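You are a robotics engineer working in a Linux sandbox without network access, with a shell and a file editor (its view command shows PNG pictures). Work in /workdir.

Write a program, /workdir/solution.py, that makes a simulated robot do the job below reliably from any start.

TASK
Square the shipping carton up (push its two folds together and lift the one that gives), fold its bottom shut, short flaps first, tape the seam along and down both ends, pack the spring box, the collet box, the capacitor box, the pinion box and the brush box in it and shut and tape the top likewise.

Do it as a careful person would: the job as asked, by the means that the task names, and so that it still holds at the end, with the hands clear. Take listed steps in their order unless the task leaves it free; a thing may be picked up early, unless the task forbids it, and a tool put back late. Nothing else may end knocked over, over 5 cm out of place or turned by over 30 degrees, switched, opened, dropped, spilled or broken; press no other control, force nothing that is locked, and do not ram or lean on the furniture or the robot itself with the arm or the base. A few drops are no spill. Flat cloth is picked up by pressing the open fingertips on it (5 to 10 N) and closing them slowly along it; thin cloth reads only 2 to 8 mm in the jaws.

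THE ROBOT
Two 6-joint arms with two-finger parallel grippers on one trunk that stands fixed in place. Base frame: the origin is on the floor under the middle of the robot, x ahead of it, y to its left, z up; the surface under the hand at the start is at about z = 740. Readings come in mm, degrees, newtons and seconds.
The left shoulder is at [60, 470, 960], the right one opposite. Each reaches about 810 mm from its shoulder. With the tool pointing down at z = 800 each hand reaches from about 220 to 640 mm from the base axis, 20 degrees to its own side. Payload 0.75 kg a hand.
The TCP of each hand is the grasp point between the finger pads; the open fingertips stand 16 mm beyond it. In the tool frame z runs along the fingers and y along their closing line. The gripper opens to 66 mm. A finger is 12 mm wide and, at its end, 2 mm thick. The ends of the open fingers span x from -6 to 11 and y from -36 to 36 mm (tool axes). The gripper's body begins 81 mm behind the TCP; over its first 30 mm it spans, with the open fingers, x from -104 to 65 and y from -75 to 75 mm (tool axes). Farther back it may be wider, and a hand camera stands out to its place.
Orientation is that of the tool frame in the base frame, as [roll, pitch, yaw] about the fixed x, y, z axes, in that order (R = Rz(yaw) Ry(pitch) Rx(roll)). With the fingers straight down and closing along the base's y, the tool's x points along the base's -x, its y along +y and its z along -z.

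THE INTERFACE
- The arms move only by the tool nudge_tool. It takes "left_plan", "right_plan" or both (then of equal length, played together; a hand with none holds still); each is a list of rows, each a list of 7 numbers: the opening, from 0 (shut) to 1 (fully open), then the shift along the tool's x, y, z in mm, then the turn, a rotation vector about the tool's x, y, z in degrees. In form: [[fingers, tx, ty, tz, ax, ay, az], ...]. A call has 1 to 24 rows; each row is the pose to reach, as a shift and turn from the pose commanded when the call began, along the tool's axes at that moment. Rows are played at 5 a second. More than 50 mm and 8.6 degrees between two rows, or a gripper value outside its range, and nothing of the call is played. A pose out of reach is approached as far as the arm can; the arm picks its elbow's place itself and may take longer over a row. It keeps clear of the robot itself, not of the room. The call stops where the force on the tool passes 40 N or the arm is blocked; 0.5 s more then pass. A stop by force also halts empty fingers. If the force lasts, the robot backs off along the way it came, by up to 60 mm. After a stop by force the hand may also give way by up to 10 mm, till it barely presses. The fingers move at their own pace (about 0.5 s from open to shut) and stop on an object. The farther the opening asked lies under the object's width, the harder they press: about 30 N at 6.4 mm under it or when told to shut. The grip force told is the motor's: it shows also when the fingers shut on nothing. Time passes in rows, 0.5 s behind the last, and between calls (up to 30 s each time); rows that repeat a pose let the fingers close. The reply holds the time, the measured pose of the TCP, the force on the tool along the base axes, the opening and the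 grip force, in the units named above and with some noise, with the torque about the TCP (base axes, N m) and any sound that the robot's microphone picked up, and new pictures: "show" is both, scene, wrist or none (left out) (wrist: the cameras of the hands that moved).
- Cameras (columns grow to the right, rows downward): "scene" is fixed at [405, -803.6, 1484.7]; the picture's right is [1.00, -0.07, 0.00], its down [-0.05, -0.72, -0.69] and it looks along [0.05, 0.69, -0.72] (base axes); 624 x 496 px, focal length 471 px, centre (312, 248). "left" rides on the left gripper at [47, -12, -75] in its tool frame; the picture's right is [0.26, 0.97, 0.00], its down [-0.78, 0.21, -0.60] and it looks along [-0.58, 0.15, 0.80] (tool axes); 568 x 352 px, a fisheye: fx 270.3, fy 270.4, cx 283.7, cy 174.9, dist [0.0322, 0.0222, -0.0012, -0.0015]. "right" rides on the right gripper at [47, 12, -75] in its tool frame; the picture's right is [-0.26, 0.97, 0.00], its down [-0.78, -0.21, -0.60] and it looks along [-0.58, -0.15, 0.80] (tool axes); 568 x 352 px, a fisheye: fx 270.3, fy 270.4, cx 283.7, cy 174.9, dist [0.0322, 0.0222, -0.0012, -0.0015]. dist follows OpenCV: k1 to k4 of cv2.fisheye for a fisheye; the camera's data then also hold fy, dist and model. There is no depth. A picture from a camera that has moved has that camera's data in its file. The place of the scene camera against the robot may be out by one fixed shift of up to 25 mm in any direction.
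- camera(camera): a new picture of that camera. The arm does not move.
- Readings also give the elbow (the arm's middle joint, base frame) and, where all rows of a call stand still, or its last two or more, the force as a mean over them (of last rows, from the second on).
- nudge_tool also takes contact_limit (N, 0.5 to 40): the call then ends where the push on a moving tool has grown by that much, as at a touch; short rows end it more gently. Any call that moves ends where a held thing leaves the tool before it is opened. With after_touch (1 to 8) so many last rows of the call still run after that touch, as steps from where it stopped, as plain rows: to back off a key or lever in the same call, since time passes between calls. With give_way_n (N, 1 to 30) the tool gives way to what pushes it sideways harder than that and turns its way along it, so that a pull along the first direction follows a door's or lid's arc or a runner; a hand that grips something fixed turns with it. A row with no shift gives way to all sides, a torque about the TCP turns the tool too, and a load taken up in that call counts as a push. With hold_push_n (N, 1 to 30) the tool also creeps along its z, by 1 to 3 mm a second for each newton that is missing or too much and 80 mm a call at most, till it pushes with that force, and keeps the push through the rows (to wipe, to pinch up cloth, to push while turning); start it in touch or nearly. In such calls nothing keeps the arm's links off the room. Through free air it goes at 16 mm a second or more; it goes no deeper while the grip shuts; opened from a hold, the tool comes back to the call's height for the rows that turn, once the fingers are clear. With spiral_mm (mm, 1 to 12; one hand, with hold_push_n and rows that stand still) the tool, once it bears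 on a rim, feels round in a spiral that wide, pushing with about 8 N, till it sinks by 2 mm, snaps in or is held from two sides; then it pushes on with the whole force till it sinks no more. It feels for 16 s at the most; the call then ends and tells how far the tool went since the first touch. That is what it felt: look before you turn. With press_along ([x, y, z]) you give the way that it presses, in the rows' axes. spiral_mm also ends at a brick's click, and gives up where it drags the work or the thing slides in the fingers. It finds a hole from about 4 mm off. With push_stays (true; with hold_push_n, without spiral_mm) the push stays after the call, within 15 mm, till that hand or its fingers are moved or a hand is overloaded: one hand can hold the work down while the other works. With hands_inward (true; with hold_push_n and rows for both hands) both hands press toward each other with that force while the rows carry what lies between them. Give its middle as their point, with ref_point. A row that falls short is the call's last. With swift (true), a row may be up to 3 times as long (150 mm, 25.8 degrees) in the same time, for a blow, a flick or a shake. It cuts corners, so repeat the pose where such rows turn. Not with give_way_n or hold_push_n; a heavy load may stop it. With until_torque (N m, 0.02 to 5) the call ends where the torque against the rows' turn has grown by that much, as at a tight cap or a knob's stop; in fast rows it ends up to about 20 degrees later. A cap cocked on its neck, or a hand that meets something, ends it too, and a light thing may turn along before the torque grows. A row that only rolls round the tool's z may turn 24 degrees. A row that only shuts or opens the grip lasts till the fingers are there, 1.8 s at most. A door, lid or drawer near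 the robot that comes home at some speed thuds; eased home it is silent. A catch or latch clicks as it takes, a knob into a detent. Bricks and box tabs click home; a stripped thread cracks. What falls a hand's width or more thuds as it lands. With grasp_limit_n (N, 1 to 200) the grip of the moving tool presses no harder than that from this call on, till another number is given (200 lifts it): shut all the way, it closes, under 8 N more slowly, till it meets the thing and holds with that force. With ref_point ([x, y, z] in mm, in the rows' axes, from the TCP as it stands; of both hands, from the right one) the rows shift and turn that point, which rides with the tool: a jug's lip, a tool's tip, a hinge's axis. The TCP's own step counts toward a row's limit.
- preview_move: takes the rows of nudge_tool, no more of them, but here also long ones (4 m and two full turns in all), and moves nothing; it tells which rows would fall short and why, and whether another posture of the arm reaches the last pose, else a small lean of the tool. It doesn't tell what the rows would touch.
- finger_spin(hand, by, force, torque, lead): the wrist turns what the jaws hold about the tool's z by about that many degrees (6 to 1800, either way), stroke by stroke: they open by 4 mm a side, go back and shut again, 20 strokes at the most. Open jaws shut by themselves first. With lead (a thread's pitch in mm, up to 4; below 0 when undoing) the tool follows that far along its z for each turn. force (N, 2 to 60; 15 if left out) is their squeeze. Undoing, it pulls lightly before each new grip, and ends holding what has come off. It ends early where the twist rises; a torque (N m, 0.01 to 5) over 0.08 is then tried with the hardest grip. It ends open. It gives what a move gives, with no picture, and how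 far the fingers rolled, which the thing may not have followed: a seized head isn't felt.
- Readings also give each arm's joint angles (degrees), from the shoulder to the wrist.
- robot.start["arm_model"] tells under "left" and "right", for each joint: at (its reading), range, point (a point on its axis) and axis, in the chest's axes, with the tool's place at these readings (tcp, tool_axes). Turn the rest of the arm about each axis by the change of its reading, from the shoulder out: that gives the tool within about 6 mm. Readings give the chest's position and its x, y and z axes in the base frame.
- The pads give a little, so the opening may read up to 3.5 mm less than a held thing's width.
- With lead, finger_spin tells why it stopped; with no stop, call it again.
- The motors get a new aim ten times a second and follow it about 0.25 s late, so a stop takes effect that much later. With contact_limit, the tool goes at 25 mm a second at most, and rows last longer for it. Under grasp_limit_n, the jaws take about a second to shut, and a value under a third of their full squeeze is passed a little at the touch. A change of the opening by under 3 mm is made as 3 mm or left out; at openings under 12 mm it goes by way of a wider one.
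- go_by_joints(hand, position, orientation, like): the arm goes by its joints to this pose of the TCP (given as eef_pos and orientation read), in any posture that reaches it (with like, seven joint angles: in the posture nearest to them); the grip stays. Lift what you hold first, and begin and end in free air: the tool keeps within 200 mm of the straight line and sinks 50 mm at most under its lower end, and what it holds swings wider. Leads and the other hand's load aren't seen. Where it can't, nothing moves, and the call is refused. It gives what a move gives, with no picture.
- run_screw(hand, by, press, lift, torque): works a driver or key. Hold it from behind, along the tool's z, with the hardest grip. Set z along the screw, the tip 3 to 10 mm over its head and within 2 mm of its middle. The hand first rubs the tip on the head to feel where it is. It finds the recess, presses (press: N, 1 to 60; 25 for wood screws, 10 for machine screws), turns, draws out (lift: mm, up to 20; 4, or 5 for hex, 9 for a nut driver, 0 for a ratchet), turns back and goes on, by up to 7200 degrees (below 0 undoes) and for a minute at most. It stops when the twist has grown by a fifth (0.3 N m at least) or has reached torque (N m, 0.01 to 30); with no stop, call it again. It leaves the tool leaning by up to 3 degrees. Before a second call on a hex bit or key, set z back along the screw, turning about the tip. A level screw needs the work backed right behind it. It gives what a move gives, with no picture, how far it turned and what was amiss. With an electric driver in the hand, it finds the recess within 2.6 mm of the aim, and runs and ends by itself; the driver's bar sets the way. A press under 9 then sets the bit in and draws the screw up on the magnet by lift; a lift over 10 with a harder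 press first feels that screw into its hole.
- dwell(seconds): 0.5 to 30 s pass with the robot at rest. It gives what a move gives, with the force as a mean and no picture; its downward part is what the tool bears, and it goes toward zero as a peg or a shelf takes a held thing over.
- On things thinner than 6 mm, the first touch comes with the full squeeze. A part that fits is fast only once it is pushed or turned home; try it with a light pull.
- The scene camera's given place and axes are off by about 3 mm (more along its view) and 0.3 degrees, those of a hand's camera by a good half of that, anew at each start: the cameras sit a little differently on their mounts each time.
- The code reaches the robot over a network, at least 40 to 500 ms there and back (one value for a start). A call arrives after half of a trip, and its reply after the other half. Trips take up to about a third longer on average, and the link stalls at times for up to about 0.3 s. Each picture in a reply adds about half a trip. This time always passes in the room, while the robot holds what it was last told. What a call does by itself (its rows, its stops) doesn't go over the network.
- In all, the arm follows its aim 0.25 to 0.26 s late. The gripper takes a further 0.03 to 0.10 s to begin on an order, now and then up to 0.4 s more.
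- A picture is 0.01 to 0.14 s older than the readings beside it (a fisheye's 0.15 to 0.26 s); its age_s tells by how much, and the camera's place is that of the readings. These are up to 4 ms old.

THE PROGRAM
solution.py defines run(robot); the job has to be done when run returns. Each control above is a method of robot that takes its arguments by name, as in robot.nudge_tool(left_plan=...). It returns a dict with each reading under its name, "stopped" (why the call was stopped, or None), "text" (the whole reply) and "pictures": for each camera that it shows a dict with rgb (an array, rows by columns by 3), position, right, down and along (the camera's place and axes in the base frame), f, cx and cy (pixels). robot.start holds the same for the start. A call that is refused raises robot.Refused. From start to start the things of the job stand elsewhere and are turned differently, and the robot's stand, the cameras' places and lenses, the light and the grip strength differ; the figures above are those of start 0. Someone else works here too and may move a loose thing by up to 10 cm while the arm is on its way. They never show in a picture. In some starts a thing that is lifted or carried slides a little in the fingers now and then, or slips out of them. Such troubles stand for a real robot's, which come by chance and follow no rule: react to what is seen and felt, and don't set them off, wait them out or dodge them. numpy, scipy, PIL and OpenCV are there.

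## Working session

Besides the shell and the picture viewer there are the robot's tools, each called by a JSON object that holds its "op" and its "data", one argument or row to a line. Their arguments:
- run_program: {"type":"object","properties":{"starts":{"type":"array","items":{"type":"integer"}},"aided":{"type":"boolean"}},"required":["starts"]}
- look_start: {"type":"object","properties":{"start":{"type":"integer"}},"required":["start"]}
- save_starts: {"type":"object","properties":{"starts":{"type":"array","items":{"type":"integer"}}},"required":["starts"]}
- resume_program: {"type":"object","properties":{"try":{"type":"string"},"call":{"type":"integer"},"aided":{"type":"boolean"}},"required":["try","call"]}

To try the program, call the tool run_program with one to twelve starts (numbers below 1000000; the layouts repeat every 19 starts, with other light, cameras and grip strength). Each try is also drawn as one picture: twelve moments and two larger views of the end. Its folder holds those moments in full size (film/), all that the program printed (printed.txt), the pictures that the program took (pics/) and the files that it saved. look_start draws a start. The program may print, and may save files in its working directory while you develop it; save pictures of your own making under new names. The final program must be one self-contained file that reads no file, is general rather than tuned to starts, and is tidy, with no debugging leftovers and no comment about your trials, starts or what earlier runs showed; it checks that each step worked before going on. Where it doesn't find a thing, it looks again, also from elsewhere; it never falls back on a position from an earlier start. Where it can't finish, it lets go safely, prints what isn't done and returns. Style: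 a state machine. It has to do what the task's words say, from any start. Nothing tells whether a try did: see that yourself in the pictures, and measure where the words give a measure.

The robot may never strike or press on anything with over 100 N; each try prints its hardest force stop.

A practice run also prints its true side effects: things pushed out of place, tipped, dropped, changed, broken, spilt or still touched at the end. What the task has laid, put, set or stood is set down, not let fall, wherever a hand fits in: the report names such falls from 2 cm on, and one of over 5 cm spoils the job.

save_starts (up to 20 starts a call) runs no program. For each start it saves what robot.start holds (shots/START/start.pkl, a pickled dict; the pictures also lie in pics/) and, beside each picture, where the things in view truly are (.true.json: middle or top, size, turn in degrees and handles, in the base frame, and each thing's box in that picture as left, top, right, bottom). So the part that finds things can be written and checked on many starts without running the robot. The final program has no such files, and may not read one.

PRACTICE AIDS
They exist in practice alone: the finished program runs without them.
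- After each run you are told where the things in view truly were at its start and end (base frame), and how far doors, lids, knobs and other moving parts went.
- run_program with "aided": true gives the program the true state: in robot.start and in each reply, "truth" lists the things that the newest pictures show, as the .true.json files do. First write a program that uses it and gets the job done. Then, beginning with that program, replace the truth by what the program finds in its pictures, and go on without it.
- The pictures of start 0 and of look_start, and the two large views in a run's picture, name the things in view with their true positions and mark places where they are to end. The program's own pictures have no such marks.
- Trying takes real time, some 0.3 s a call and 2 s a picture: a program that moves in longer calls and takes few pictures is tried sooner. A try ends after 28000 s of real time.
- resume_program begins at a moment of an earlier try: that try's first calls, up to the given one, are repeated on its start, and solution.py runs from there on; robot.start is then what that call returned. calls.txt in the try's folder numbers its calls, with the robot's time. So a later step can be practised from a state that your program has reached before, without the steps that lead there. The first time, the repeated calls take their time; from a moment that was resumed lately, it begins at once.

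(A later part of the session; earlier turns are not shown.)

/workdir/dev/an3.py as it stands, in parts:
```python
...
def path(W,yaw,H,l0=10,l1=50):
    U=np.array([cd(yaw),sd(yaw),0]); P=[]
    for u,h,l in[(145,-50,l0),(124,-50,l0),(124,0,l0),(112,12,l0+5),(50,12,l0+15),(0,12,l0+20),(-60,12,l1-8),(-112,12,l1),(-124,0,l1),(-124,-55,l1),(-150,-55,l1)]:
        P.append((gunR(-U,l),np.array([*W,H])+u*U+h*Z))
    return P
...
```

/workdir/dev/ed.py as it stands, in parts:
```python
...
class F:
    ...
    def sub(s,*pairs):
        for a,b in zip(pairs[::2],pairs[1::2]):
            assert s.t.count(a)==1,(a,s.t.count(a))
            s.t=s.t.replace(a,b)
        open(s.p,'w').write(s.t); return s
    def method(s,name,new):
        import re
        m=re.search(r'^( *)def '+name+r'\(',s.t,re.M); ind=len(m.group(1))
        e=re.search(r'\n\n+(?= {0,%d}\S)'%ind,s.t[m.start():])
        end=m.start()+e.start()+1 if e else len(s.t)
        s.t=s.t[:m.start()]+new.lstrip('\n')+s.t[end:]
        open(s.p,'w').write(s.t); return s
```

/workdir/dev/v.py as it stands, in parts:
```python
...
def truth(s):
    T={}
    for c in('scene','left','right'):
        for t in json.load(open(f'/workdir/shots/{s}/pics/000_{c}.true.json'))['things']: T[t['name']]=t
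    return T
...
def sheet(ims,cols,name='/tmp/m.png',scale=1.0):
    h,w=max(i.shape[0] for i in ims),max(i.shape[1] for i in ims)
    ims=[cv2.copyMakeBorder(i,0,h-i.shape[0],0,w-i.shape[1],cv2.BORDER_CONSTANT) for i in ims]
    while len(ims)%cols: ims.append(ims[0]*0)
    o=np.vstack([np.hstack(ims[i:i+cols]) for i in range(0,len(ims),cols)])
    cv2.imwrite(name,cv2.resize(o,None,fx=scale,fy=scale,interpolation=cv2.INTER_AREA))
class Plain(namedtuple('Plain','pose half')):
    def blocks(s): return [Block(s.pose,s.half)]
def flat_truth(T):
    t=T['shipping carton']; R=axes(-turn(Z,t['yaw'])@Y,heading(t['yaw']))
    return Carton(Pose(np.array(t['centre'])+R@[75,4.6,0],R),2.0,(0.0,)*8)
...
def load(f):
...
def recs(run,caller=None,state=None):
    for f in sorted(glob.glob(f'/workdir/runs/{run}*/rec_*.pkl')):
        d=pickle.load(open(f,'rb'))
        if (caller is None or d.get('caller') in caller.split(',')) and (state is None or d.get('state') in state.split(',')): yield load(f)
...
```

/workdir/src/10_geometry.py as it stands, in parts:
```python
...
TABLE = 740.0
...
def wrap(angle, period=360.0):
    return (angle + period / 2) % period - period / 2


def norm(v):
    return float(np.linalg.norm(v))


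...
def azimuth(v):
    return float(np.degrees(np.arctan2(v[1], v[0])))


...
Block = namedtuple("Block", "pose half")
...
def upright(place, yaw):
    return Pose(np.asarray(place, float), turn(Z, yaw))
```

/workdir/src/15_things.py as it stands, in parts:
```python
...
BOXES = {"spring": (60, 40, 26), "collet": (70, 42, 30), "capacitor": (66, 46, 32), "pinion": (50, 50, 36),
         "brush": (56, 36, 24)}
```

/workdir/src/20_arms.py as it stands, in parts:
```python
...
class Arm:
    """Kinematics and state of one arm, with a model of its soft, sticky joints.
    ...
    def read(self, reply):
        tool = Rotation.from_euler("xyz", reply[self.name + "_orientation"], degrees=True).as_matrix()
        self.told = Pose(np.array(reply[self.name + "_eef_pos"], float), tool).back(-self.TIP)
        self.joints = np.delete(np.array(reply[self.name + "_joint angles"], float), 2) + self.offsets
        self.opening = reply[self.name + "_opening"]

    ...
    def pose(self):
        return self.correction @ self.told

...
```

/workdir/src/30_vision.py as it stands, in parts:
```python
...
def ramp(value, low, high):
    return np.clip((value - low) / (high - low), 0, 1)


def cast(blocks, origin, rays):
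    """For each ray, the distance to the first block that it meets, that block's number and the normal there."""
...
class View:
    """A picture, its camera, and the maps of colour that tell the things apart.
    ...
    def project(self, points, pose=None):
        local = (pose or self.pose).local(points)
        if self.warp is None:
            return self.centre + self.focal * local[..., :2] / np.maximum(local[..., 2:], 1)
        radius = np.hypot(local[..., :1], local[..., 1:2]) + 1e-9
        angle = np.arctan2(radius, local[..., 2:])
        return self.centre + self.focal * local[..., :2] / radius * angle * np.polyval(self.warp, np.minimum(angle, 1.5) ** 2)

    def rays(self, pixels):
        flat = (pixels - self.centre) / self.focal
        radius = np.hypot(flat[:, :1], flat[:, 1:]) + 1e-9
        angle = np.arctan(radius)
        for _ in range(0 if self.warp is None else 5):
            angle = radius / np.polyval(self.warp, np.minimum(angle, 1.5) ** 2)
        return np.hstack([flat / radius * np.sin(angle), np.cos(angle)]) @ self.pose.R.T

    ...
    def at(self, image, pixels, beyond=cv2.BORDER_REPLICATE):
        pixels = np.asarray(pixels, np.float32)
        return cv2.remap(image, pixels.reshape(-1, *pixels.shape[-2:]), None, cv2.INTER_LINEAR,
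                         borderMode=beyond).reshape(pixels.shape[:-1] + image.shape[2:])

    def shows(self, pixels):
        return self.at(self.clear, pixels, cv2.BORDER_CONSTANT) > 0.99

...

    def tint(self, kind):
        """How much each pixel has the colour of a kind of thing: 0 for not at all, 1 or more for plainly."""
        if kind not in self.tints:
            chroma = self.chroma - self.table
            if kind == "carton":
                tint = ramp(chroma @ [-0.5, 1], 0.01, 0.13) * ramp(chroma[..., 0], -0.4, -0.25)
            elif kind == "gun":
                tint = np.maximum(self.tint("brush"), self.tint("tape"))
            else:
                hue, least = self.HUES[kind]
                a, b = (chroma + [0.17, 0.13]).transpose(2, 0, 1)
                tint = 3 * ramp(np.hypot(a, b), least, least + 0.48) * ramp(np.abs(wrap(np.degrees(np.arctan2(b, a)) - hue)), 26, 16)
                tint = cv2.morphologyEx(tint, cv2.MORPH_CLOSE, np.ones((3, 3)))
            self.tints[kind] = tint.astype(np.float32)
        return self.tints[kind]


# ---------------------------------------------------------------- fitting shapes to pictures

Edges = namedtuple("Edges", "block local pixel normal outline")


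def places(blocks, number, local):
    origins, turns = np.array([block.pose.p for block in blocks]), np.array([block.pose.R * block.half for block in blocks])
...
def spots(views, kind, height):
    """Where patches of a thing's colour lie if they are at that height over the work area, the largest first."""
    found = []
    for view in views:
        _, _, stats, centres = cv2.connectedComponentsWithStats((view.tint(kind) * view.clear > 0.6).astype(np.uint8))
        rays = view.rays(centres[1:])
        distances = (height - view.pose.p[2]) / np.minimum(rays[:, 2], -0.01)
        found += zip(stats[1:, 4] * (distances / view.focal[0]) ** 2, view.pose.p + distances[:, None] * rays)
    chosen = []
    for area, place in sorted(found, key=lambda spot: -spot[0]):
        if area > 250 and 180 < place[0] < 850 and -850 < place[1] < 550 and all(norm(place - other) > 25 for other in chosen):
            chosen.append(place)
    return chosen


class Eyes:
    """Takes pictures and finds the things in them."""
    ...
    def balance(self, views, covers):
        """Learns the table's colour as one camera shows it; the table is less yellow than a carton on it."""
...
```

```bash
cd /workdir; cat dev/build.py dev/harness.py dev/v.py dev/ed.py dev/mont.py dev/crop.py; cat dev/dry2.py
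```

```text
"""build.py [final] | build.py dev [key=value ...]   keys: resume=RUN:STATE[#n] stop=STATE truth=0/1"""
import sys,glob,pickle,os
src=''.join(open(f).read() for f in sorted(glob.glob('/workdir/src/*.py')))
a=sys.argv[1:]
if a and a[0]=='dev':
    cfg=dict(x.split('=',1) for x in a[1:])
    if 'resume' in cfg:
        run,name=cfg['resume'].split(':'); run=glob.glob(f'/workdir/runs/{run}*')[0]
        fs=sorted(glob.glob(f'{run}/ck_*_{name}.pkl')) or sorted(glob.glob(f'{run}/ck_{name}_*.pkl'))
        cfg['resume']=fs[int(cfg.get('nth',0))]; print('try',run[9:],'call',int(os.path.basename(cfg['resume']).split('_')[1]))
    src+='\n\nCFG = '+repr(cfg)+'\n'+open('/workdir/dev/harness.py').read()
    if cfg.get('at','').startswith('exp'): src+='\n'+open('/workdir/dev/exp.py').read()
open('/workdir/solution.py','w').write(src)
compile(src,'solution.py','exec')
import pickle, sys, time
np.set_printoptions(suppress=True, precision=1, linewidth=200)
class Counted:
    def __init__(s, robot, n=0): s._r, s.n, s.start, s.Refused, s.last, s.heard = robot, n, robot.start, robot.Refused, robot.start, []
    def __getattr__(s, name):
        if name.startswith('__'): raise AttributeError(name)
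        def f(**kw):
            s.n += 1
            rep = getattr(s._r, name)(**kw)
            if 'left_eef_pos' in rep: s.last = rep
            for l in rep['text'].split('\n'):
                if 'heard' in l: s.heard.append(l.replace('heard: ', ''))
                if 'out of reach' in l or 'would meet' in l: print('!!', s.n, l[:160])
            if rep.get('stopped'): print('!! STOP', s.n, rep['stopped'][:160])
            return rep
        return f
def true_carton(T, expected):
    g = lambda n: T.get('shipping carton' + n)
    def fit(shear):
        c = Carton(Pose(np.zeros(3), np.eye(3)), shear, (0.0,) * 8); A, B = [], []
        for i, n in enumerate([' right', ' back', ' left', ' front']):
            w = g(n + ' wall' if i < 3 else '')
            if w: A.append(c.wall(i).p); B.append(w['centre'])
            for j, e in enumerate([' bottom flap', ' top flap']):
                if g(n + e):
                    f = c.flap(i + 4 * j); A += [f.p, f.at([60, 0, 0])]; B += [g(n + e)['pivot'], np.array(g(n + e)['pivot']) + 60 * np.array(g(n + e)['axis'])]
        A, B = np.array(A), np.array(B); R = Rotation.align_vectors(B - B.mean(0), A - A.mean(0))[0].as_matrix(); p = B.mean(0) - R @ A.mean(0)
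        return np.abs(A @ R.T + p - B).mean(), R, p
    if sum('carton' in n and 'inside' not in n for n in T) < 2: raise KeyError
    lw = g(' left wall') or g(' right wall')
    shear = lw['now'] if lw else optimize.minimize_scalar(lambda a: fit(a)[0], bounds=(1, 140)).x
    err, R, p = fit(shear)
    if err > 2: print('TRUTH FIT', err)
    names = [' right', ' back', ' left', ' front']; ends = [' bottom flap', ' top flap']
    if R[2, 2] < -0.7 or R[2, 2] < 0.5 and expected and R[:, 2] @ expected.pose.R[:, 2] < -0.5:
        R = R @ turn(X, 180); shear = 180 - shear; names = [' right', ' front', ' left', ' back']; ends = ends[::-1]
    old = expected.bends if expected else (0.0,) * 8
    return Carton(Pose(p, R), shear, tuple(g(n + e)['now'] if g(n + e) else old[4 * j + i] for j, e in enumerate(ends) for i, n in enumerate(names)))
def show(c):
    tilt = np.degrees(np.arccos(np.clip(abs(c.pose.R[2]).max(), 0, 1)))
    return f"C{c.pose.p.round().astype(int)} y{c.yaw:.0f} t{tilt:.0f} w{c.shear:.0f} b" + '/'.join(f'{b:.0f}' for b in c.bends[:4])
class Dev:
    T, gauge, depth, job, state, n0, t0 = {}, np.zeros(3), 0, None, '', 0, time.time()
def truth_of(rep): return {t['name']: t for t in rep.get('truth', [])}
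def true_gun(T, guess):
    t = T['red tape gun']; c, h = np.array(t['centre']), np.array(t['handles'][0])
    return Pose(c + Dev.gauge, axes(h - c, guess.R[:, 1]) @ axes(np.array([-94., -17, 0]), Y).T)
def gauged(T, expected):
    c = true_carton(T, expected); return c.moved(c.pose + Dev.gauge)
def versus(kind, thing, share):
    T = Dev.T
    if thing is None: return f'{kind} none'
    try:
        if kind == 'carton':
            c = gauged(T, thing)
            return f"{share:.2f} d{(thing.pose.p - c.pose.p).round().astype(int)} y{wrap(thing.yaw - c.yaw, 180):.0f} w{thing.shear - c.shear:.0f} b" + '/'.join(f'{a - b:.0f}' for a, b in zip(thing.bends[:4], c.bends)) + '  ' + show(c)
        t = T['red tape gun' if kind == 'gun' else kind + ' box']
        return f"{kind[:3]} {share:.2f} d{(thing.pose.p - t['centre'] - Dev.gauge).round().astype(int)} y{wrap(azimuth(thing.pose.R[:, 0]) - t['yaw'], 360 if kind == 'gun' else 90):.0f}"
    except Exception as e: return f'{kind[:3]} {share:.2f} at {thing.pose.p.round()} ?'
def logged(name, text):
    inner = getattr(Eyes, name)
    def f(s, *a, **k):
        Dev.depth += 1; t = time.process_time()
        try: r = inner(s, *a, **k)
        finally: Dev.depth -= 1
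        if not Dev.depth: print(f'   {name}', text(s, a, r), f'{time.process_time() - t:.0f}s' * (time.process_time() - t > 3))
        return r
    setattr(Eyes, name, f)
def log_held(s, a, r):
    hand = s.rig.right.pose; out = f'{r[1]:.2f} hold{r[0].p.round()} s{azimuth([r[0].R[0, 2], -r[0].R[2, 2]]):.0f}'
    if 'red tape gun' in Dev.T:
        g = hand @ r[0].inverse(); out += f' roller error {g.R.T @ (g.at(Gun.ROLLER) - true_gun(Dev.T, g).at(Gun.ROLLER))}'
    return out
def log_calibrate(s, a, r):
    if 'shipping carton' in Dev.flat: Dev.gauge = r.pose.p - true_carton(Dev.flat, r).pose.p
    return f'gauge {Dev.gauge} ' + ' '.join(f'{x.offsets} {x.base}' for x in s.rig.arms)
logged('carton', lambda s, a, r: versus('carton', *r))
for _n in ('locate', 'find', 'refine'): logged(_n, lambda s, a, r: versus(a[1], *r))
logged('held_gun', log_held); logged('calibrate', log_calibrate); logged('tape_is_whole', lambda s, a, r: r)
def plain(v):
    if isinstance(v, (Pose, Carton, Box, Gun)): return (type(v).__name__, *[plain(u) for u in v])
    if isinstance(v, dict): return {k: plain(u) for k, u in v.items()}
    return [plain(u) for u in v] if isinstance(v, list) else v
def views(s, *names):
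    out, pics, T = [], {}, {}
    for name in names:
        rep = s.rig.call('camera', camera=name); pics[name] = picture = dict(rep['pictures'][name]); T.update(truth_of(rep))
        view = View(name, picture, s.arms[name].correction if name in s.arms else s.scene_correction, s.rig.arms)
        view.table = s.table[name]; out.append(view)
    Dev.T = T = {**truth_of(s.rig.robot.last), **T}; job = Dev.job
    if Dev.state == 'survey': Dev.flat = {**getattr(Dev, 'flat', {}), **T}
    if CFG.get('rec', '1') == '1':
        for p in pics.values(): p['rgb'] = cv2.imencode('.png', np.asarray(p['rgb'])[:, :, ::-1])[1].tobytes()
        pickle.dump(dict(state=Dev.state, caller=sys._getframe(1).f_code.co_name, pics=pics, truth=T, gauge=Dev.gauge, table=s.table, scene=plain(s.scene_correction),
                         last={k: v for k, v in s.rig.robot.last.items() if k not in ('pictures', 'truth', 'text')}, calib=[(a.offsets, a.base) for a in s.rig.arms],
                         **{k: plain(getattr(job, k)) for k in ('carton', 'guesses', 'boxes', 'gun', 'gun_hold', 'taped')}), open(f'rec_{s.rig.robot.n:04d}.pkl', 'wb'))
    return out
Eyes.views = views
class Stop(BaseException): pass
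def note(job, what):
    rig = job.rig
    if callable(what):
        Dev.state = name = what.__name__; job.tries[name] -= 1; save(job, name); job.tries[name] += 1
        if name != 'inspect': print(f"== #{rig.robot.n} t={rig.robot.last['clock']:.0f} r={time.time() - Dev.t0:.0f} {name}")
        if name == CFG.get('stop') and rig.robot.n > Dev.n0:
            Dev.stops = getattr(Dev, 'stops', 0) + 1
            if Dev.stops > int(CFG.get('after', 0)): raise Stop
        return
    out = f'#{rig.robot.n} {what} '
    out += ' '.join(f"{a.name[0]}{(a.pose.p - a.target.p).round().astype(int)}o{a.opening:.0f}" for a in rig.arms if np.abs(a.aim - job.PARKED).max() > 1 and a.name[0] in CFG.get('arms', 'lr'))
    T = truth_of(rig.robot.last)
    try: c = gauged(T, job.carton); out += ' ' + show(c) * (show(c) != getattr(Dev, 'shown', '')); Dev.shown = show(c)
    except Exception as e: c = None
    if job.gun_hold is not None and c and 'red tape gun' in T:
        g = c.lid.inverse() @ true_gun(T, job.right.pose @ job.gun_hold.inverse())
        out += f" roller{g.at(Gun.ROLLER).round().astype(int)} lean{azimuth([-g.R[2, 0], g.R[0, 0]]):.0f}"
        h = (c.lid @ g).inverse() @ job.right.pose; out += f" hold{h.p.round().astype(int)} s{azimuth([h.R[0, 2], -h.R[2, 2]]):.0f}"
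    if isinstance(what, tuple) and what[1:2] and str(what[1]) + ' box' in T and c and what[0] == 'down':
        t = T[what[1] + ' box']; out += f" box{c.pose.local(t['centre'] + Dev.gauge).round().astype(int)} y{wrap(t['yaw'] - c.yaw, 90):.0f} t{t.get('tilt')}"
    print(out, *[h[:40] for h in rig.robot.heard]); rig.robot.heard.clear()
Job.note = note
def save(job, name):
    rig = job.rig; robot, obs = rig.robot, rig.obstacles; rig.robot = rig.obstacles = None
    pickle.dump((job, Dev.gauge), open(f'ck_{robot.n:04d}_{name}.pkl', 'wb')); rig.robot, rig.obstacles = robot, obs
class Loader(pickle.Unpickler):
    def find_class(s, m, n): return globals()[n] if n in globals() and not m.startswith(('numpy', 'scipy', 'builtins', 'collections')) else super().find_class(m, n)
def run(robot):
    import types
    m = sys.modules.get(Job.__module__)
    if m is None or getattr(m, 'Job', None) is not Job:
        m = sys.modules[Job.__module__] = types.ModuleType(Job.__module__); m.__dict__.update(globals())
    Dev.t0 = time.time()
    if 'resume' in CFG:
        Dev.n0 = int(CFG['resume'].split('/')[-1].split('_')[1])
        job, Dev.gauge = Loader(open(CFG['resume'], 'rb')).load(); job.rig.robot = Counted(robot, Dev.n0)
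        job.rig.obstacles = lambda: job.clutter() + (job.carton.blocks() if job.carton else [])
        fresh = Job(robot); job.__dict__ = {**fresh.__dict__, **job.__dict__}; job.eyes.__dict__ = {**fresh.eyes.__dict__, **job.eyes.__dict__}
        job.rig.__dict__ = {**fresh.rig.__dict__, **job.rig.__dict__}
        for a in job.rig.arms: a.__dict__ = {**Arm(a.name, robot.start).__dict__, **a.__dict__}
    else: job = Job(Counted(robot))
    Dev.job = job
    try: globals()[CFG['at']](job) if 'at' in CFG else job.run()
    except Stop: pass
    print(f'end r={time.time() - Dev.t0:.0f} cpu={time.process_time():.0f}')
"""offline vision helpers"""
import sys,glob,pickle,json,time
exec(compile(''.join(open(f).read() for f in sorted(glob.glob('/workdir/src/*.py'))),'src','exec'))
np.set_printoptions(suppress=True, precision=1, linewidth=200)
def truth(s):
    T={}
    for c in('scene','left','right'):
        for t in json.load(open(f'/workdir/shots/{s}/pics/000_{c}.true.json'))['things']: T[t['name']]=t
    return T
def overlay(view,rgb,things,s=2,covers=()):
    im=cv2.resize(np.ascontiguousarray(rgb[:,:,::-1]),None,fx=s,fy=s,interpolation=cv2.INTER_CUBIC)
    m=cv2.resize(view.clear,None,fx=s,fy=s,interpolation=cv2.INTER_NEAREST)<0.5
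    im[m]=im[m]*0.8+np.array([35,0,20])
    for kind,thing in things:
        e=edges_in(view,kind,thing.blocks(),covers)
        ok=contrasts(view,kind,e,2).max(1)>0.3
        for p,o,k in zip(e.pixel,e.outline,ok):
            cv2.circle(im,(((p+0.5)*s-0.5)*16).astype(int),18,((0,255,0) if o else (255,160,0)) if k else ((0,0,255) if o else (255,0,255)),-1,cv2.LINE_AA,4)
    return im
I=upright(np.zeros(3),0)
def sheet(ims,cols,name='/tmp/m.png',scale=1.0):
    h,w=max(i.shape[0] for i in ims),max(i.shape[1] for i in ims)
    ims=[cv2.copyMakeBorder(i,0,h-i.shape[0],0,w-i.shape[1],cv2.BORDER_CONSTANT) for i in ims]
    while len(ims)%cols: ims.append(ims[0]*0)
    o=np.vstack([np.hstack(ims[i:i+cols]) for i in range(0,len(ims),cols)])
    cv2.imwrite(name,cv2.resize(o,None,fx=scale,fy=scale,interpolation=cv2.INTER_AREA))
class Plain(namedtuple('Plain','pose half')):
    def blocks(s): return [Block(s.pose,s.half)]
def flat_truth(T):
    t=T['shipping carton']; R=axes(-turn(Z,t['yaw'])@Y,heading(t['yaw']))
    return Carton(Pose(np.array(t['centre'])+R@[75,4.6,0],R),2.0,(0.0,)*8)
h=open('/workdir/dev/harness.py').read(); exec(h[h.index('def true_carton'):h.index('class Dev')])
def unplain(v):
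    if isinstance(v,tuple) and v and isinstance(v[0],str): return globals()[v[0]](*[unplain(u) for u in v[1:]])
    if isinstance(v,dict): return {k:unplain(u) for k,u in v.items()}
    return [unplain(u) for u in v] if isinstance(v,list) else v
class Rec: pass
def load(f):
    r=Rec(); r.__dict__=pickle.load(open(f,'rb')); r.n=int(f[-8:-4]); r.name=f.split('/')[-2]+':%d'%r.n
    for k in('carton','guesses','boxes','gun','gun_hold','scene'): setattr(r,k,unplain(getattr(r,k)))
    r.arms=[Arm(n,r.last) for n in('left','right')]
    for a,c in zip(r.arms,r.calib): a.calibrate(*c)
    r.E=Eyes.__new__(Eyes); r.E.arms={a.name:a for a in r.arms}; r.views=[]
    for n,p in r.pics.items():
        p['rgb']=cv2.imdecode(np.frombuffer(p['rgb'],np.uint8),1)[:,:,::-1]
        v=View(n,p,r.scene if n=='scene' else r.E.arms[n].correction,r.arms); v.table=r.table[n]; v.rgb=p['rgb']; r.views.append(v)
    r.covers=[b.blocks()[0] for b in r.boxes.values()]+(r.gun.bulk() if r.gun and r.gun_hold is None else [])
    def true(e=None):
        c=true_carton(r.truth,e or (r.guesses or [r.carton])[0]); return c.moved(c.pose+r.gauge)
    r.true=true
    return r
def recs(run,caller=None,state=None):
    for f in sorted(glob.glob(f'/workdir/runs/{run}*/rec_*.pkl')):
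        d=pickle.load(open(f,'rb'))
        if (caller is None or d.get('caller') in caller.split(',')) and (state is None or d.get('state') in state.split(',')): yield load(f)
def rec(run,n): return load(glob.glob(f'/workdir/runs/{run}*/rec_{n:04d}.pkl')[0])
"""helpers for scripted edits"""
class F:
    def __init__(s,name):
        import glob; s.p=glob.glob(f'/workdir/src/{name}*.py')[0] if name[0].isdigit() else name; s.t=open(s.p).read()
    def sub(s,*pairs):
        for a,b in zip(pairs[::2],pairs[1::2]):
            assert s.t.count(a)==1,(a,s.t.count(a))
            s.t=s.t.replace(a,b)
        open(s.p,'w').write(s.t); return s
    def method(s,name,new):
        import re
        m=re.search(r'^( *)def '+name+r'\(',s.t,re.M); ind=len(m.group(1))
        e=re.search(r'\n\n+(?= {0,%d}\S)'%ind,s.t[m.start():])
        end=m.start()+e.start()+1 if e else len(s.t)
        s.t=s.t[:m.start()]+new.lstrip('\n')+s.t[end:]
        open(s.p,'w').write(s.t); return s
import sys,glob
from PIL import Image, ImageDraw
def mont(files,out,cols=3,scale=1.0):
    ims=[Image.open(f).convert('RGB') for f in files]
    w=int(max(i.width for i in ims)*scale); h=int(max(i.height for i in ims)*scale)
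    rows=(len(ims)+cols-1)//cols
    M=Image.new('RGB',(w*min(cols,len(ims)),h*rows))
    for j,(im,f) in enumerate(zip(ims,files)):
        im=im.resize((int(im.width*scale),int(im.height*scale)),Image.LANCZOS)
        ImageDraw.Draw(im).text((3,3),f.split('/')[-1],fill=(255,255,0))
        M.paste(im,((j%cols)*w,(j//cols)*h))
    M.save(out)
if __name__=='__main__':
    mont(sys.argv[4:],sys.argv[1],int(sys.argv[2]),float(sys.argv[3]))
import sys
from PIL import Image, ImageDraw
out,cols,s,box=sys.argv[1],int(sys.argv[2]),float(sys.argv[3]),[int(v) for v in sys.argv[4].split(',')]
fs=sys.argv[5:]; w,h=int((box[2]-box[0])*s),int((box[3]-box[1])*s)
M=Image.new('RGB',(w*min(cols,len(fs)),h*((len(fs)+cols-1)//cols)))
for j,f in enumerate(fs):
    im=Image.open(f).convert('RGB').crop(box).resize((w,h),Image.LANCZOS); ImageDraw.Draw(im).text((3,3),f.split('/')[-1],fill=(255,255,0)); M.paste(im,(j%cols*w,j//cols*h))
M.save(out)
"""kinematic dry run: dry2.py start [WORKx WORKy yaw]"""
import sys,glob,pickle,json
exec(''.join(open(f).read() for f in sorted(glob.glob('/workdir/src/*.py'))))
np.set_printoptions(suppress=True, precision=0, linewidth=200)
def truth(s):
    T={}
    for c in('scene','left','right'):
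        for t in json.load(open(f'/workdir/shots/{s}/pics/000_{c}.true.json'))['things']: T[t['name']]=t
    T.setdefault('shipping carton',json.load(open('/workdir/dev/flats.json'))[str(s)])
    G={0:(640,-610,10),2:(561,-509,19),3:(538,-605,13),7:(570,-621,10),8:(581,-514,0),9:(520,-472,25),16:(638,-535,2),17:(562,-494,-8),18:(600,-430,5),5:(580,-440,10),1:(690,-560,10),15:(690,-550,20)}
    if s in G: T.setdefault('red tape gun',dict(centre=[*G[s][:2],769],yaw=G[s][2]))
    return T
class FakeRobot:
    class Refused(Exception): pass
    def __init__(s,n): s.start=pickle.load(open(f'/workdir/shots/{n}/start.pkl','rb'))
class Eyes:
    SURE,PLAIN,FAINT=0.9,0.8,0.6
    def __init__(s,rig): s.rig=rig; s.scene_place=np.array(rig.robot.start['pictures']['scene']['position'],float)
    def views(s,*n): return list(n)
    def balance(s,*a): pass
    def calibrate(s,scene,c,shots): return c
    def carton(s,v,g,c): return g[0],1
    def refine(s,v,k,g,*a,**kw): return g,1
    def locate(s,v,k,g,*a,**kw):
        if k!='carton' or job.carton: return g,1
        t=T['shipping carton']; R=axes(-turn(Z,t['yaw'])@Y,heading(t['yaw']))
        return Carton(Pose(np.array(t['centre'])+R@[75,4.6,0],R),2.0,(0.0,)*8),1
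    def find(s,v,k,shapes,c):
        t=T.get('red tape gun',dict(centre=[620,-520,769],yaw=5)) if k=='gun' else T[k+' box']
        return shapes[0].moved(upright(t['centre'],t['yaw'])),1
    def held_gun(s,v,h,c): return h,1
    def tape_is_whole(s,*a): return True
Job.inside=lambda j,v,n: j.carton.has_bottom
Job.feel_flap=lambda *a: None
st={}; DBG=__import__('os').environ.get('DBG')
def upd(k,v,f=min): st[k]=f(st.get(k,v),v)
def play(rig,tracks,**o):
    rig.rips+=1
    for knots in zip(*tracks.values()):
        for a,(q,g,p) in zip(tracks,knots):
            upd(a.name[0]+'jump',np.abs(q-a.aim).max(),max); a.aim,a.grip,a.push=q,g,p; a.joints=q; a.told=a.forward(q); a.synced=True; a.opening=max(66*g,fake_opening(a))
            upd(a.name[0]+'lim',a.margin(q)); upd(a.name[0]+'q5',abs(q[4]))
            b=a.balls(q); upd(a.name[0]+'z',(b[4:,2]-b[4:,3]).min()-TABLE); upd(a.name[0]+'bench',(gap(a.BENCH,b[:,:3])-b[:,3]).min())
            if DBG and (gap(a.BENCH,b[:,:3])-b[:,3]).min()<0: print(a.name,q,a.pose.p,(gap(a.BENCH,b[:,:3])-b[:,3]).argmin(),b[(gap(a.BENCH,b[:,:3])-b[:,3]).argmin()])
            if job.carton: upd(a.name[0]+'cart',min((gap(k,b[4:13,:3])-b[4:13,3]).min() for k in job.carton.blocks()[:4]))
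        A,B=[a.balls(a.aim) for a in rig.arms]; skip=[0,1,2,3]
        A=np.delete(A,skip,0); upd('arms',(np.linalg.norm(A[:,None,:3]-B[4:,:3],axis=2)-B[4:,3]-A[:,3:]).min())
Rig.play=play; Rig.call=lambda *a,**k:None
def sync(rig,a,q): a.aim=a.joints=q; a.told=a.forward(q); a.synced=True; upd(a.name[0]+'flips',st.get(a.name[0]+'flips',0)+1,max)
Rig.sync=sync
wr=Arm.within_reach
def within(a,p):
    r=wr(a,p)
    if sys._getframe(1).f_code.co_name not in('solve','ease','<listcomp>'): upd(a.name[0]+'lean',r.angle_to(p),max)
    return r
Arm.within_reach=within
def fake_opening(a):
    f=sys._getframe(1)
    while f:
        if f.f_code.co_name=='pick': return f.f_locals['width']-1
        f=f.f_back
    return 22 if a.name=='right' and cur[0] in('take_gun','tape') else a.opening if len(a.cargo) else 2
cur=['',0]
def flush():
    name=cur[0]
    if name and (not ONLY or name in ONLY) and (name!='inspect' or ONLY):
        print(f'{name:13s}',' '.join(f'{k}={v:.0f}' for k,v in sorted(st.items()) if not(k.endswith(('lim','bench','cart','z','q5','arms')) and v>(5 if k.endswith('lim') else 15) or k.endswith('ease') and v>10 or k.endswith('lean') and v<1 or k.endswith('jump') and v<25)),[tuple(round(v) if isinstance(v,float) else v for v in x) if isinstance(x,tuple) else x for x in notes[:2]],f'{time.process_time()-cur[1]:.0f}s')
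    st.clear(); notes.clear()
def note(j,w):
    if callable(w):
        flush(); cur[:]=w.__name__,time.process_time()
        if cur[0]==STOP: raise KeyboardInterrupt
    elif not isinstance(w,str): notes.append(w)
Job.note=note; notes=[]
bg=Rig.begin
def begin(rig,arm,ways,grip=None,avoid=(),enough=25):
    c=bg(rig,arm,ways,grip,avoid,enough)
    if sys._getframe(1).f_code.co_name!='peer': upd(arm.name[0]+'ease',arm.ease(ways[c],avoid)[0])
    return c
Rig.begin=begin
import os,time
ONLY=os.environ.get('ONLY'); STOP=os.environ.get('STOP')
if __name__=='__main__':
    if len(sys.argv)>2: Job.WORK=np.array([float(v) for v in sys.argv[2:4]]); Job.WORK_YAW=float(sys.argv[4])
    for n in sys.argv[1].split(','):
        print('start',n); T=truth(int(n)); job=Job(FakeRobot(int(n))); cur[0]=''
        try: job.run(); flush()
        except KeyboardInterrupt: pass
```

```bash
cd /workdir; cat > /tmp/a.py <<'E'
exec(open('/workdir/dev/v.py').read())
ims=[]
for s in range(19):
    st=pickle.load(open(f'shots/{s}/start.pkl','rb')); arms=[Arm(n,st) for n in('left','right')]
    p=st['pictures']['scene']; v=View('scene',p,I,arms)
    xs=np.arange(900,100,-3.); ys=np.arange(700,-900,-3.)
    P=np.array([[ [x,y,740] for y in ys] for x in xs])
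    px=v.project(P); im=cv2.remap(np.ascontiguousarray(p['rgb'][:,:,::-1]),px.astype(np.float32),None,cv2.INTER_LINEAR)
    for y in range(600,-900,-200):
        cv2.line(im,(int((700-y)/3),0),(int((700-y)/3),8 if y else 25),(0,0,255),1)
    for x in range(800,100,-200): cv2.line(im,(0,int((900-x)/3)),(10,int((900-x)/3)),(0,0,255),1)
    cv2.putText(im,str(s),(15,20),0,0.6,(0,255,255),2)
    ims.append(im)
sheet(ims[:10],3,'/tmp/m.png'); sheet(ims[10:],3,'/tmp/m2.png')
E
python /tmp/a.py
```

```text
(no output)
```

View /tmp/m.png

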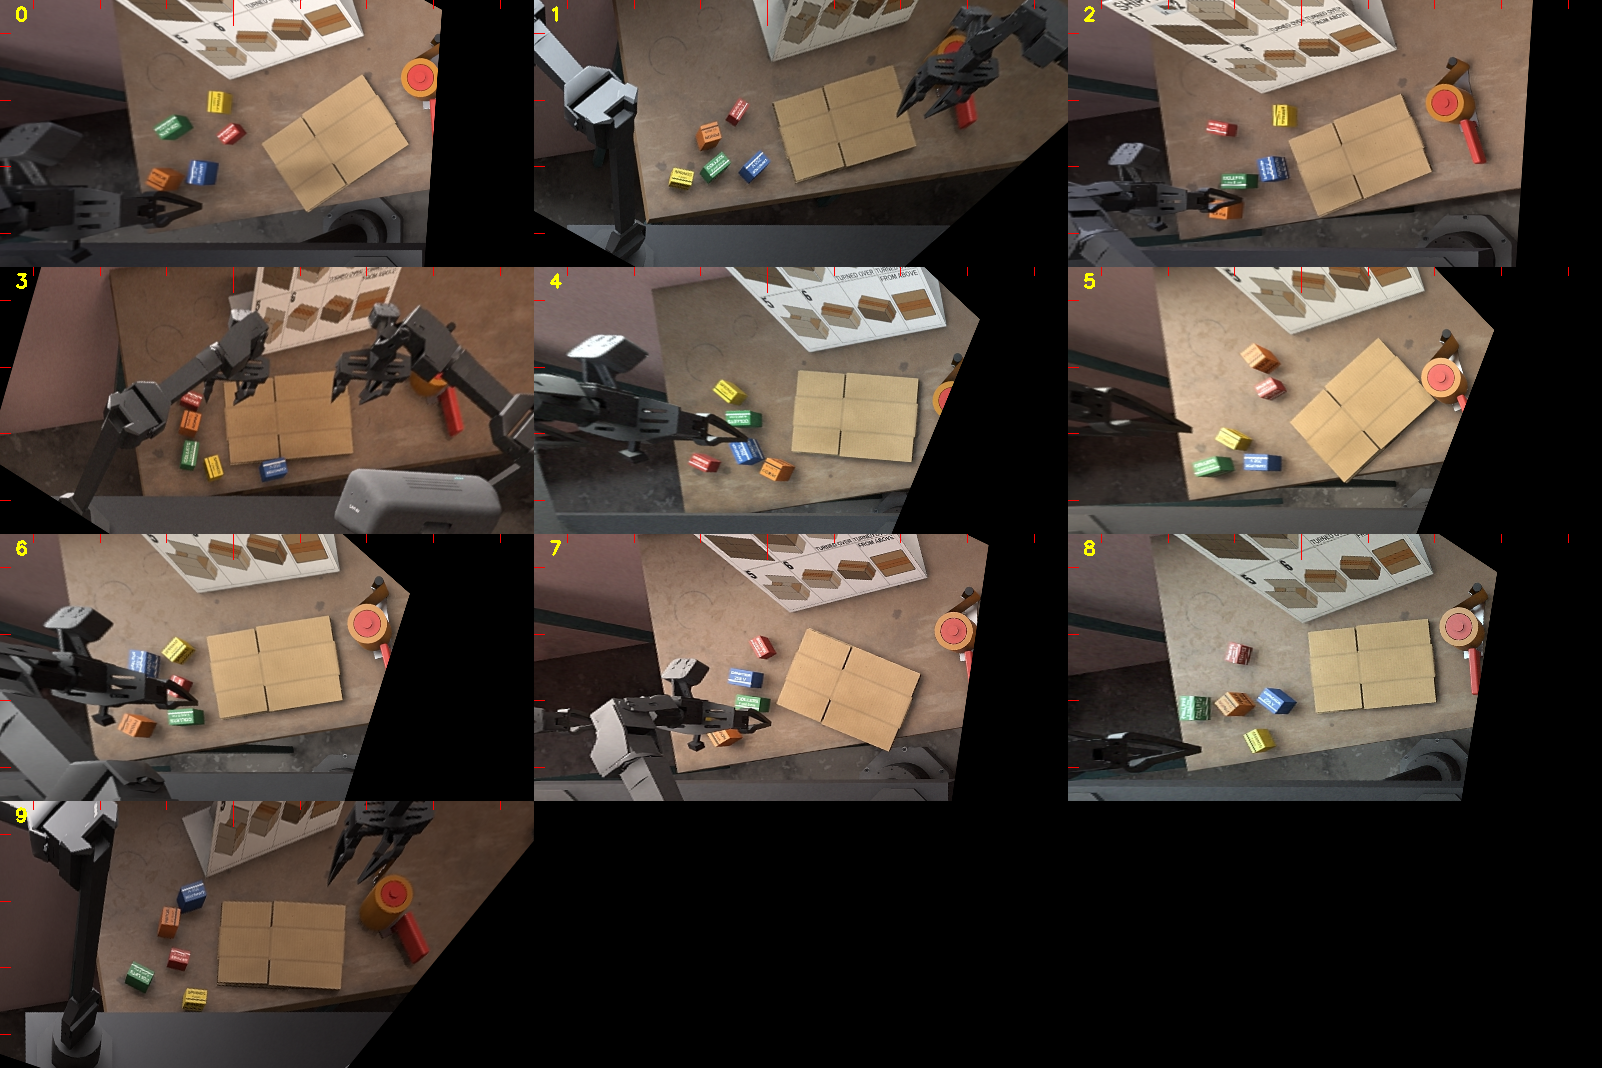

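View /tmp/m2.png

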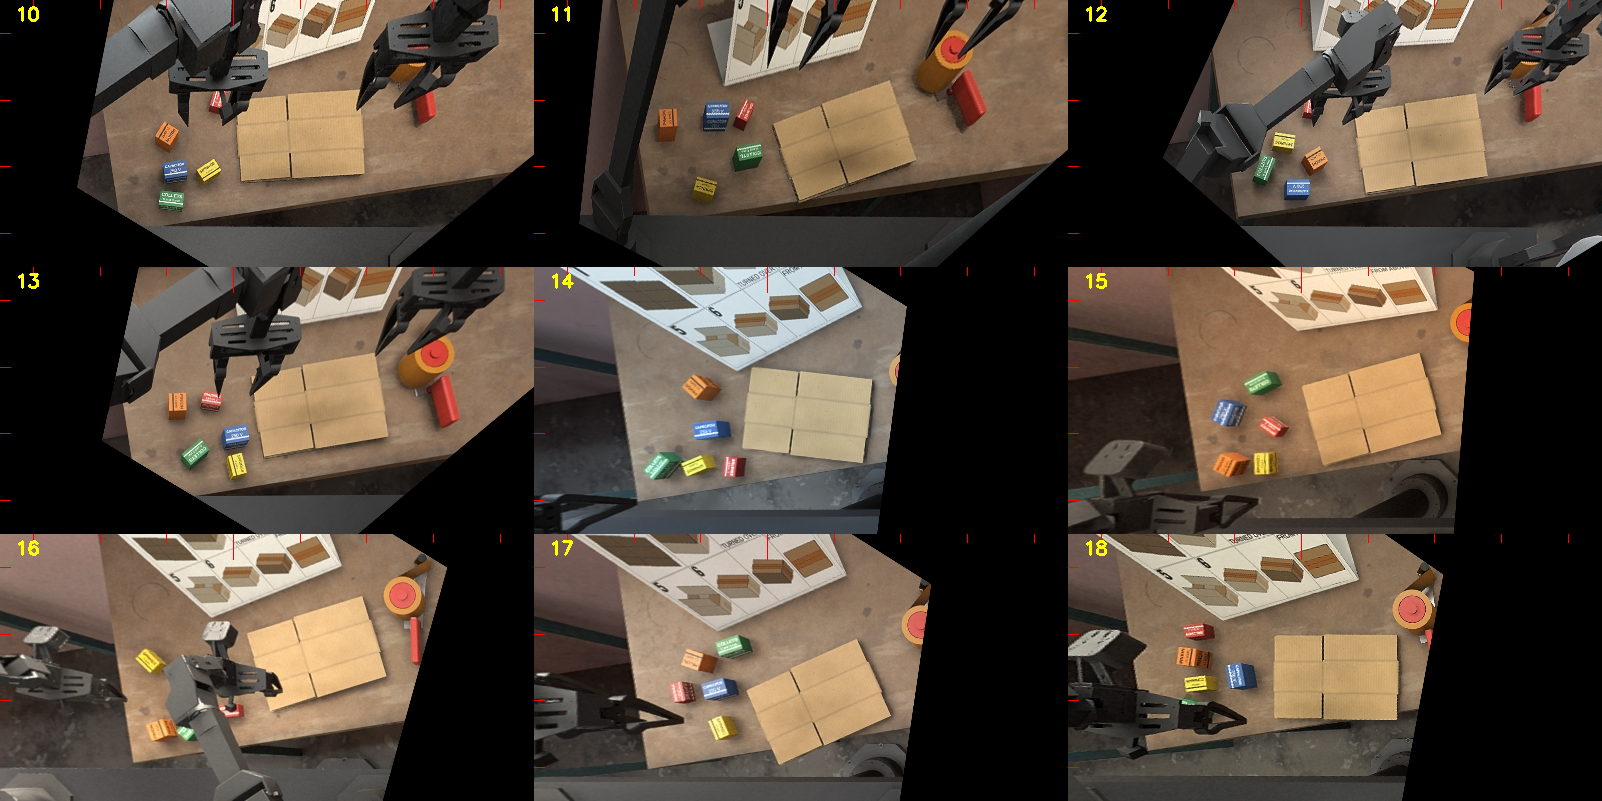

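```bash
cd /workdir; cat > /tmp/a.py <<'E'
exec(open('/workdir/dev/v.py').read())
ims=[]
for r in recs('087_start5'):
    print(r.name,r.state,r.caller,[v.name for v in r.views])
for r in list(recs('087_start5',caller='seek'))[:2]+list(recs('087_start5',caller='pick'))[:2]:
    v=[v for v in r.views if v.name=='left'][0]
    ims.append(np.ascontiguousarray(v.rgb[:,:,::-1]))
    for n in('spring','pinion','brush'):
        t=r.truth.get(n+' box')
        if t:
            px=v.project(np.array(t['centre'])+r.gauge+[0,0,13]).astype(int)
            if 3<px[0]<560 and 3<px[1]<345: print(r.name,n,px,np.median(v.rgb[px[1]-5:px[1]+6,px[0]-5:px[0]+6].reshape(-1,3),0), v.table*100)
sheet(ims,2,scale=1.3)
E
python /tmp/a.py
```

```text
087_start5:7 survey survey ['scene']
087_start5:10 survey survey ['left']
087_start5:12 survey survey ['left']
087_start5:14 survey survey ['left']
087_start5:17 survey survey ['left']
087_start5:20 survey survey ['left']
087_start5:24 survey survey ['right']
087_start5:26 survey survey ['right']
087_start5:28 survey survey ['right']
087_start5:31 survey survey ['right']
087_start5:33 survey survey ['right']
087_start5:35 survey survey ['scene']
087_start5:41 seek seek ['scene', 'left', 'right']
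087_start5:44 clear pick ['left']
087_start5:51 seek seek ['scene', 'left', 'right']
087_start5:54 clear pick ['left']
087_start5:61 seek seek ['scene', 'left', 'right']
087_start5:64 clear pick ['left']
087_start5:75 clear put_back ['left']
087_start5:81 clear pick ['left']
087_start5:96 clear put_back ['left']
087_start5:105 slide confirm ['scene', 'left', 'right']
087_start5:114 inspect inspect ['scene', 'left', 'right']
087_start5:119 open_up confirm ['scene', 'left', 'right']
087_start5:134 inspect inspect ['scene', 'left', 'right']
087_start5:138 clear pick ['left']
087_start5:145 seek seek ['scene', 'left', 'right']
087_start5:148 clear pick ['left']
087_start5:162 clear put_back ['left']
087_start5:170 seek seek ['scene', 'left', 'right']
087_start5:175 seek seek ['scene', 'left', 'right']
087_start5:180 seek seek ['scene', 'left', 'right']
087_start5:187 seek seek ['scene', 'left', 'right']
087_start5:192 seek seek ['scene', 'left', 'right']
087_start5:197 seek seek ['scene', 'left', 'right']
087_start5:202 seek seek ['scene', 'left', 'right']
087_start5:209 seek seek ['scene', 'left', 'right']
087_start5:41 spring [250  52] [255. 255. 220.] [16.4 17.5]
087_start5:41 pinion [345 186] [255. 253. 195.] [16.4 17.5]
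087_start5:41 brush [295 167] [255. 226. 218.] [16.4 17.5]
087_start5:51 spring [252  53] [255. 255. 211.] [16.4 17.5]
087_start5:51 pinion [347 188] [255. 242. 181.] [16.4 17.5]
087_start5:51 brush [297 169] [255. 225. 212.] [16.4 17.5]
087_start5:44 pinion [291  17] [255. 248. 176.] [16.4 17.5]
087_start5:54 pinion [292  17] [255. 236. 167.] [16.4 17.5]
```

View /tmp/m.png

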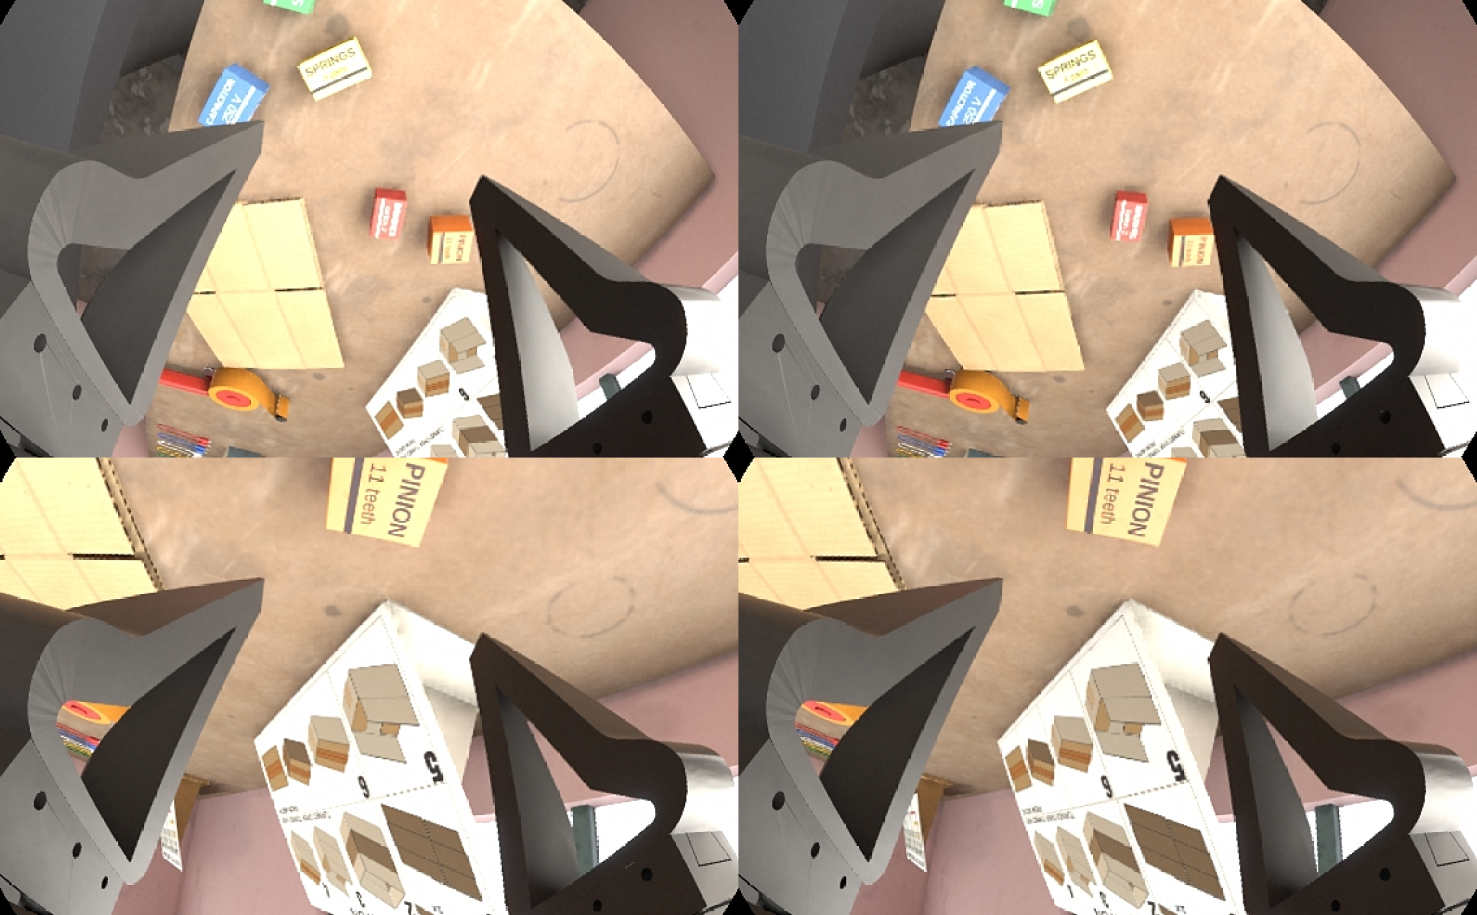

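```bash
cd /workdir
cat > /tmp/e.py <<'E'
import sys; sys.path.insert(0,'/workdir/dev')
from ed import F
f=F('30')
f.method('tint','''
    def tint(self, kind):
        """How much each pixel has the colour of a kind of thing: 0 for not at all, 1 or more for plainly."""
        if kind not in self.tints:
            chroma = self.chroma - self.table
            if kind == "carton":
                tint = ramp(chroma @ [-0.5, 1], 0.01, 0.13) * ramp(chroma[..., 0], -0.4, -0.25)
            elif kind == "gun":
                tint = np.maximum(self.tint("brush hue"), self.tint("tape hue"))
            elif kind in BOXES:
                tint = np.maximum(self.tint(kind + " hue"), self.tint("glare"))
            elif kind in ("table", "glare"):
                unlike = np.linalg.norm(chroma, axis=2)
                light = self.light - np.median(self.light[unlike <= max(0.05, unlike.min())])
                tint = ramp(unlike, 0.12, 0.06) * ramp(light, -0.8, -0.5) if kind == "table" else ramp(unlike, 0.07, 0.15) * ramp(light, 0, 0.15)
            else:
                hue, least = self.HUES[kind.split()[0]]
                a, b = (chroma + [0.17, 0.13]).transpose(2, 0, 1)
                tint = 3 * ramp(np.hypot(a, b), least, least + 0.48) * ramp(np.abs(wrap(np.degrees(np.arctan2(b, a)) - hue)), 26, 16)
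                tint = cv2.morphologyEx(tint, cv2.MORPH_CLOSE, np.ones((3, 3)))
            self.tints[kind] = tint.astype(np.float32)
        return self.tints[kind]
''')
f.sub('(view.tint(kind) * view.clear > 0.6)','(view.tint(kind + " hue") * view.clear > 0.6)',
'''    def tape_is_whole(''','''    def table_top(self, views, covers):
        """The table as a block, from where its colour ends toward the robot and toward the left."""
        steps, best = np.arange(0, 900, 6.0), (-np.inf, None)
        grid = np.stack(np.meshgrid(-steps[:90], steps, [0], indexing="ij"), -1)[:, :, 0]
        for yaw in range(-24, 25, 2):
            frame = upright([480, -100, TABLE], yaw)
            points, votes = frame.at(grid + [120, -200, 0]), np.zeros(grid.shape[:2])
            for view in views:
                pixels = view.project(points)
                free = cast(covers, view.pose.p, view.rays(pixels.reshape(-1, 2)))[0].reshape(votes.shape) > 1e5
                votes += (view.at(view.tint("table"), pixels) - 0.55) * view.shows(pixels) * free
            totals = (votes - 0.02).cumsum(0).cumsum(1)
            corner = grid[np.unravel_index(totals.argmax(), totals.shape)] + [120, -200, 0]
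            half = np.array([400.0, 800, 50])
            best = max(best, (totals.max(), Block(frame @ upright(corner + half * [1, -1, -1], 0), half)), key=lambda pair: pair[0])
        return best[1]

    def tape_is_whole(''')
E
python /tmp/e.py
cat > /tmp/a.py <<'E'
exec(open('/workdir/dev/v.py').read())
ims=[]; fl=json.load(open('dev/flats.json'))
for s in range(19):
    st=pickle.load(open(f'shots/{s}/start.pkl','rb')); arms=[Arm(n,st) for n in('left','right')]
    p=st['pictures']['scene']; v=View('scene',p,I,arms)
    T=truth(s); T.setdefault('shipping carton',fl[str(s)]); c=flat_truth(T)
    E=Eyes.__new__(Eyes); E.table={'scene':np.array([.18,.15])}; E.balance([v],c.blocks())
    t=time.time(); b=E.table_top([v],c.blocks()); corner=b.pose.at(b.half*[-1,1,1]); print(s,corner,round(azimuth(b.pose.R[:,0])),round(time.time()-t,1))
    xs=np.arange(750,100,-3.); ys=np.arange(600,-500,-3.)
    P=np.array([[ [x,y,740] for y in ys] for x in xs])
    px=v.project(P); im=cv2.remap(np.ascontiguousarray(p['rgb'][:,:,::-1]),px.astype(np.float32),None,cv2.INTER_LINEAR)
    q=lambda a:(int((600-a[1])/3),int((750-a[0])/3))
    for k in([1,1,1],[-1,-1,1]): cv2.line(im,q(corner),q(b.pose.at(b.half*k)),(0,255,0),1)
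    cv2.putText(im,str(s),(15,20),0,0.6,(0,255,255),2)
    ims.append(im)
sheet(ims,4,'/tmp/m.png')
E
python /tmp/a.py
```

```text
0 [485.  368.5 740. ] -24 0.1
1 [541.7 540.2 740. ] -24 0.1
2 [388.9 477.2 740. ] -14 0.1
3 [219.1 276.7 740. ] 4 0.1
4 [369.3 433.1 740. ] -24 0.1
5 [520.4 477.5 740. ] -24 0.1
6 [653.9 556.  740. ] -24 0.1
7 [510.6 396.5 740. ] -24 0.1
8 [507.  476.9 740. ] -24 0.1
9 [504.5 471.4 740. ] -24 0.1
10 [212.3 339.  740. ] 8 0.2
11 [240.3 355.1 740. ] 8 0.1
12 [257.8 187.9 740. ] 8 0.1
13 [187.7 279.  740. ] 10 0.1
14 [376.6 457.8 740. ] -8 0.1
15 [590.4 413.5 740. ] -24 0.1
16 [541.7 422.1 740. ] -24 0.1
17 [203.  361.9 740. ] 8 0.1
18 [624.3 555.6 740. ] -16 0.1
```

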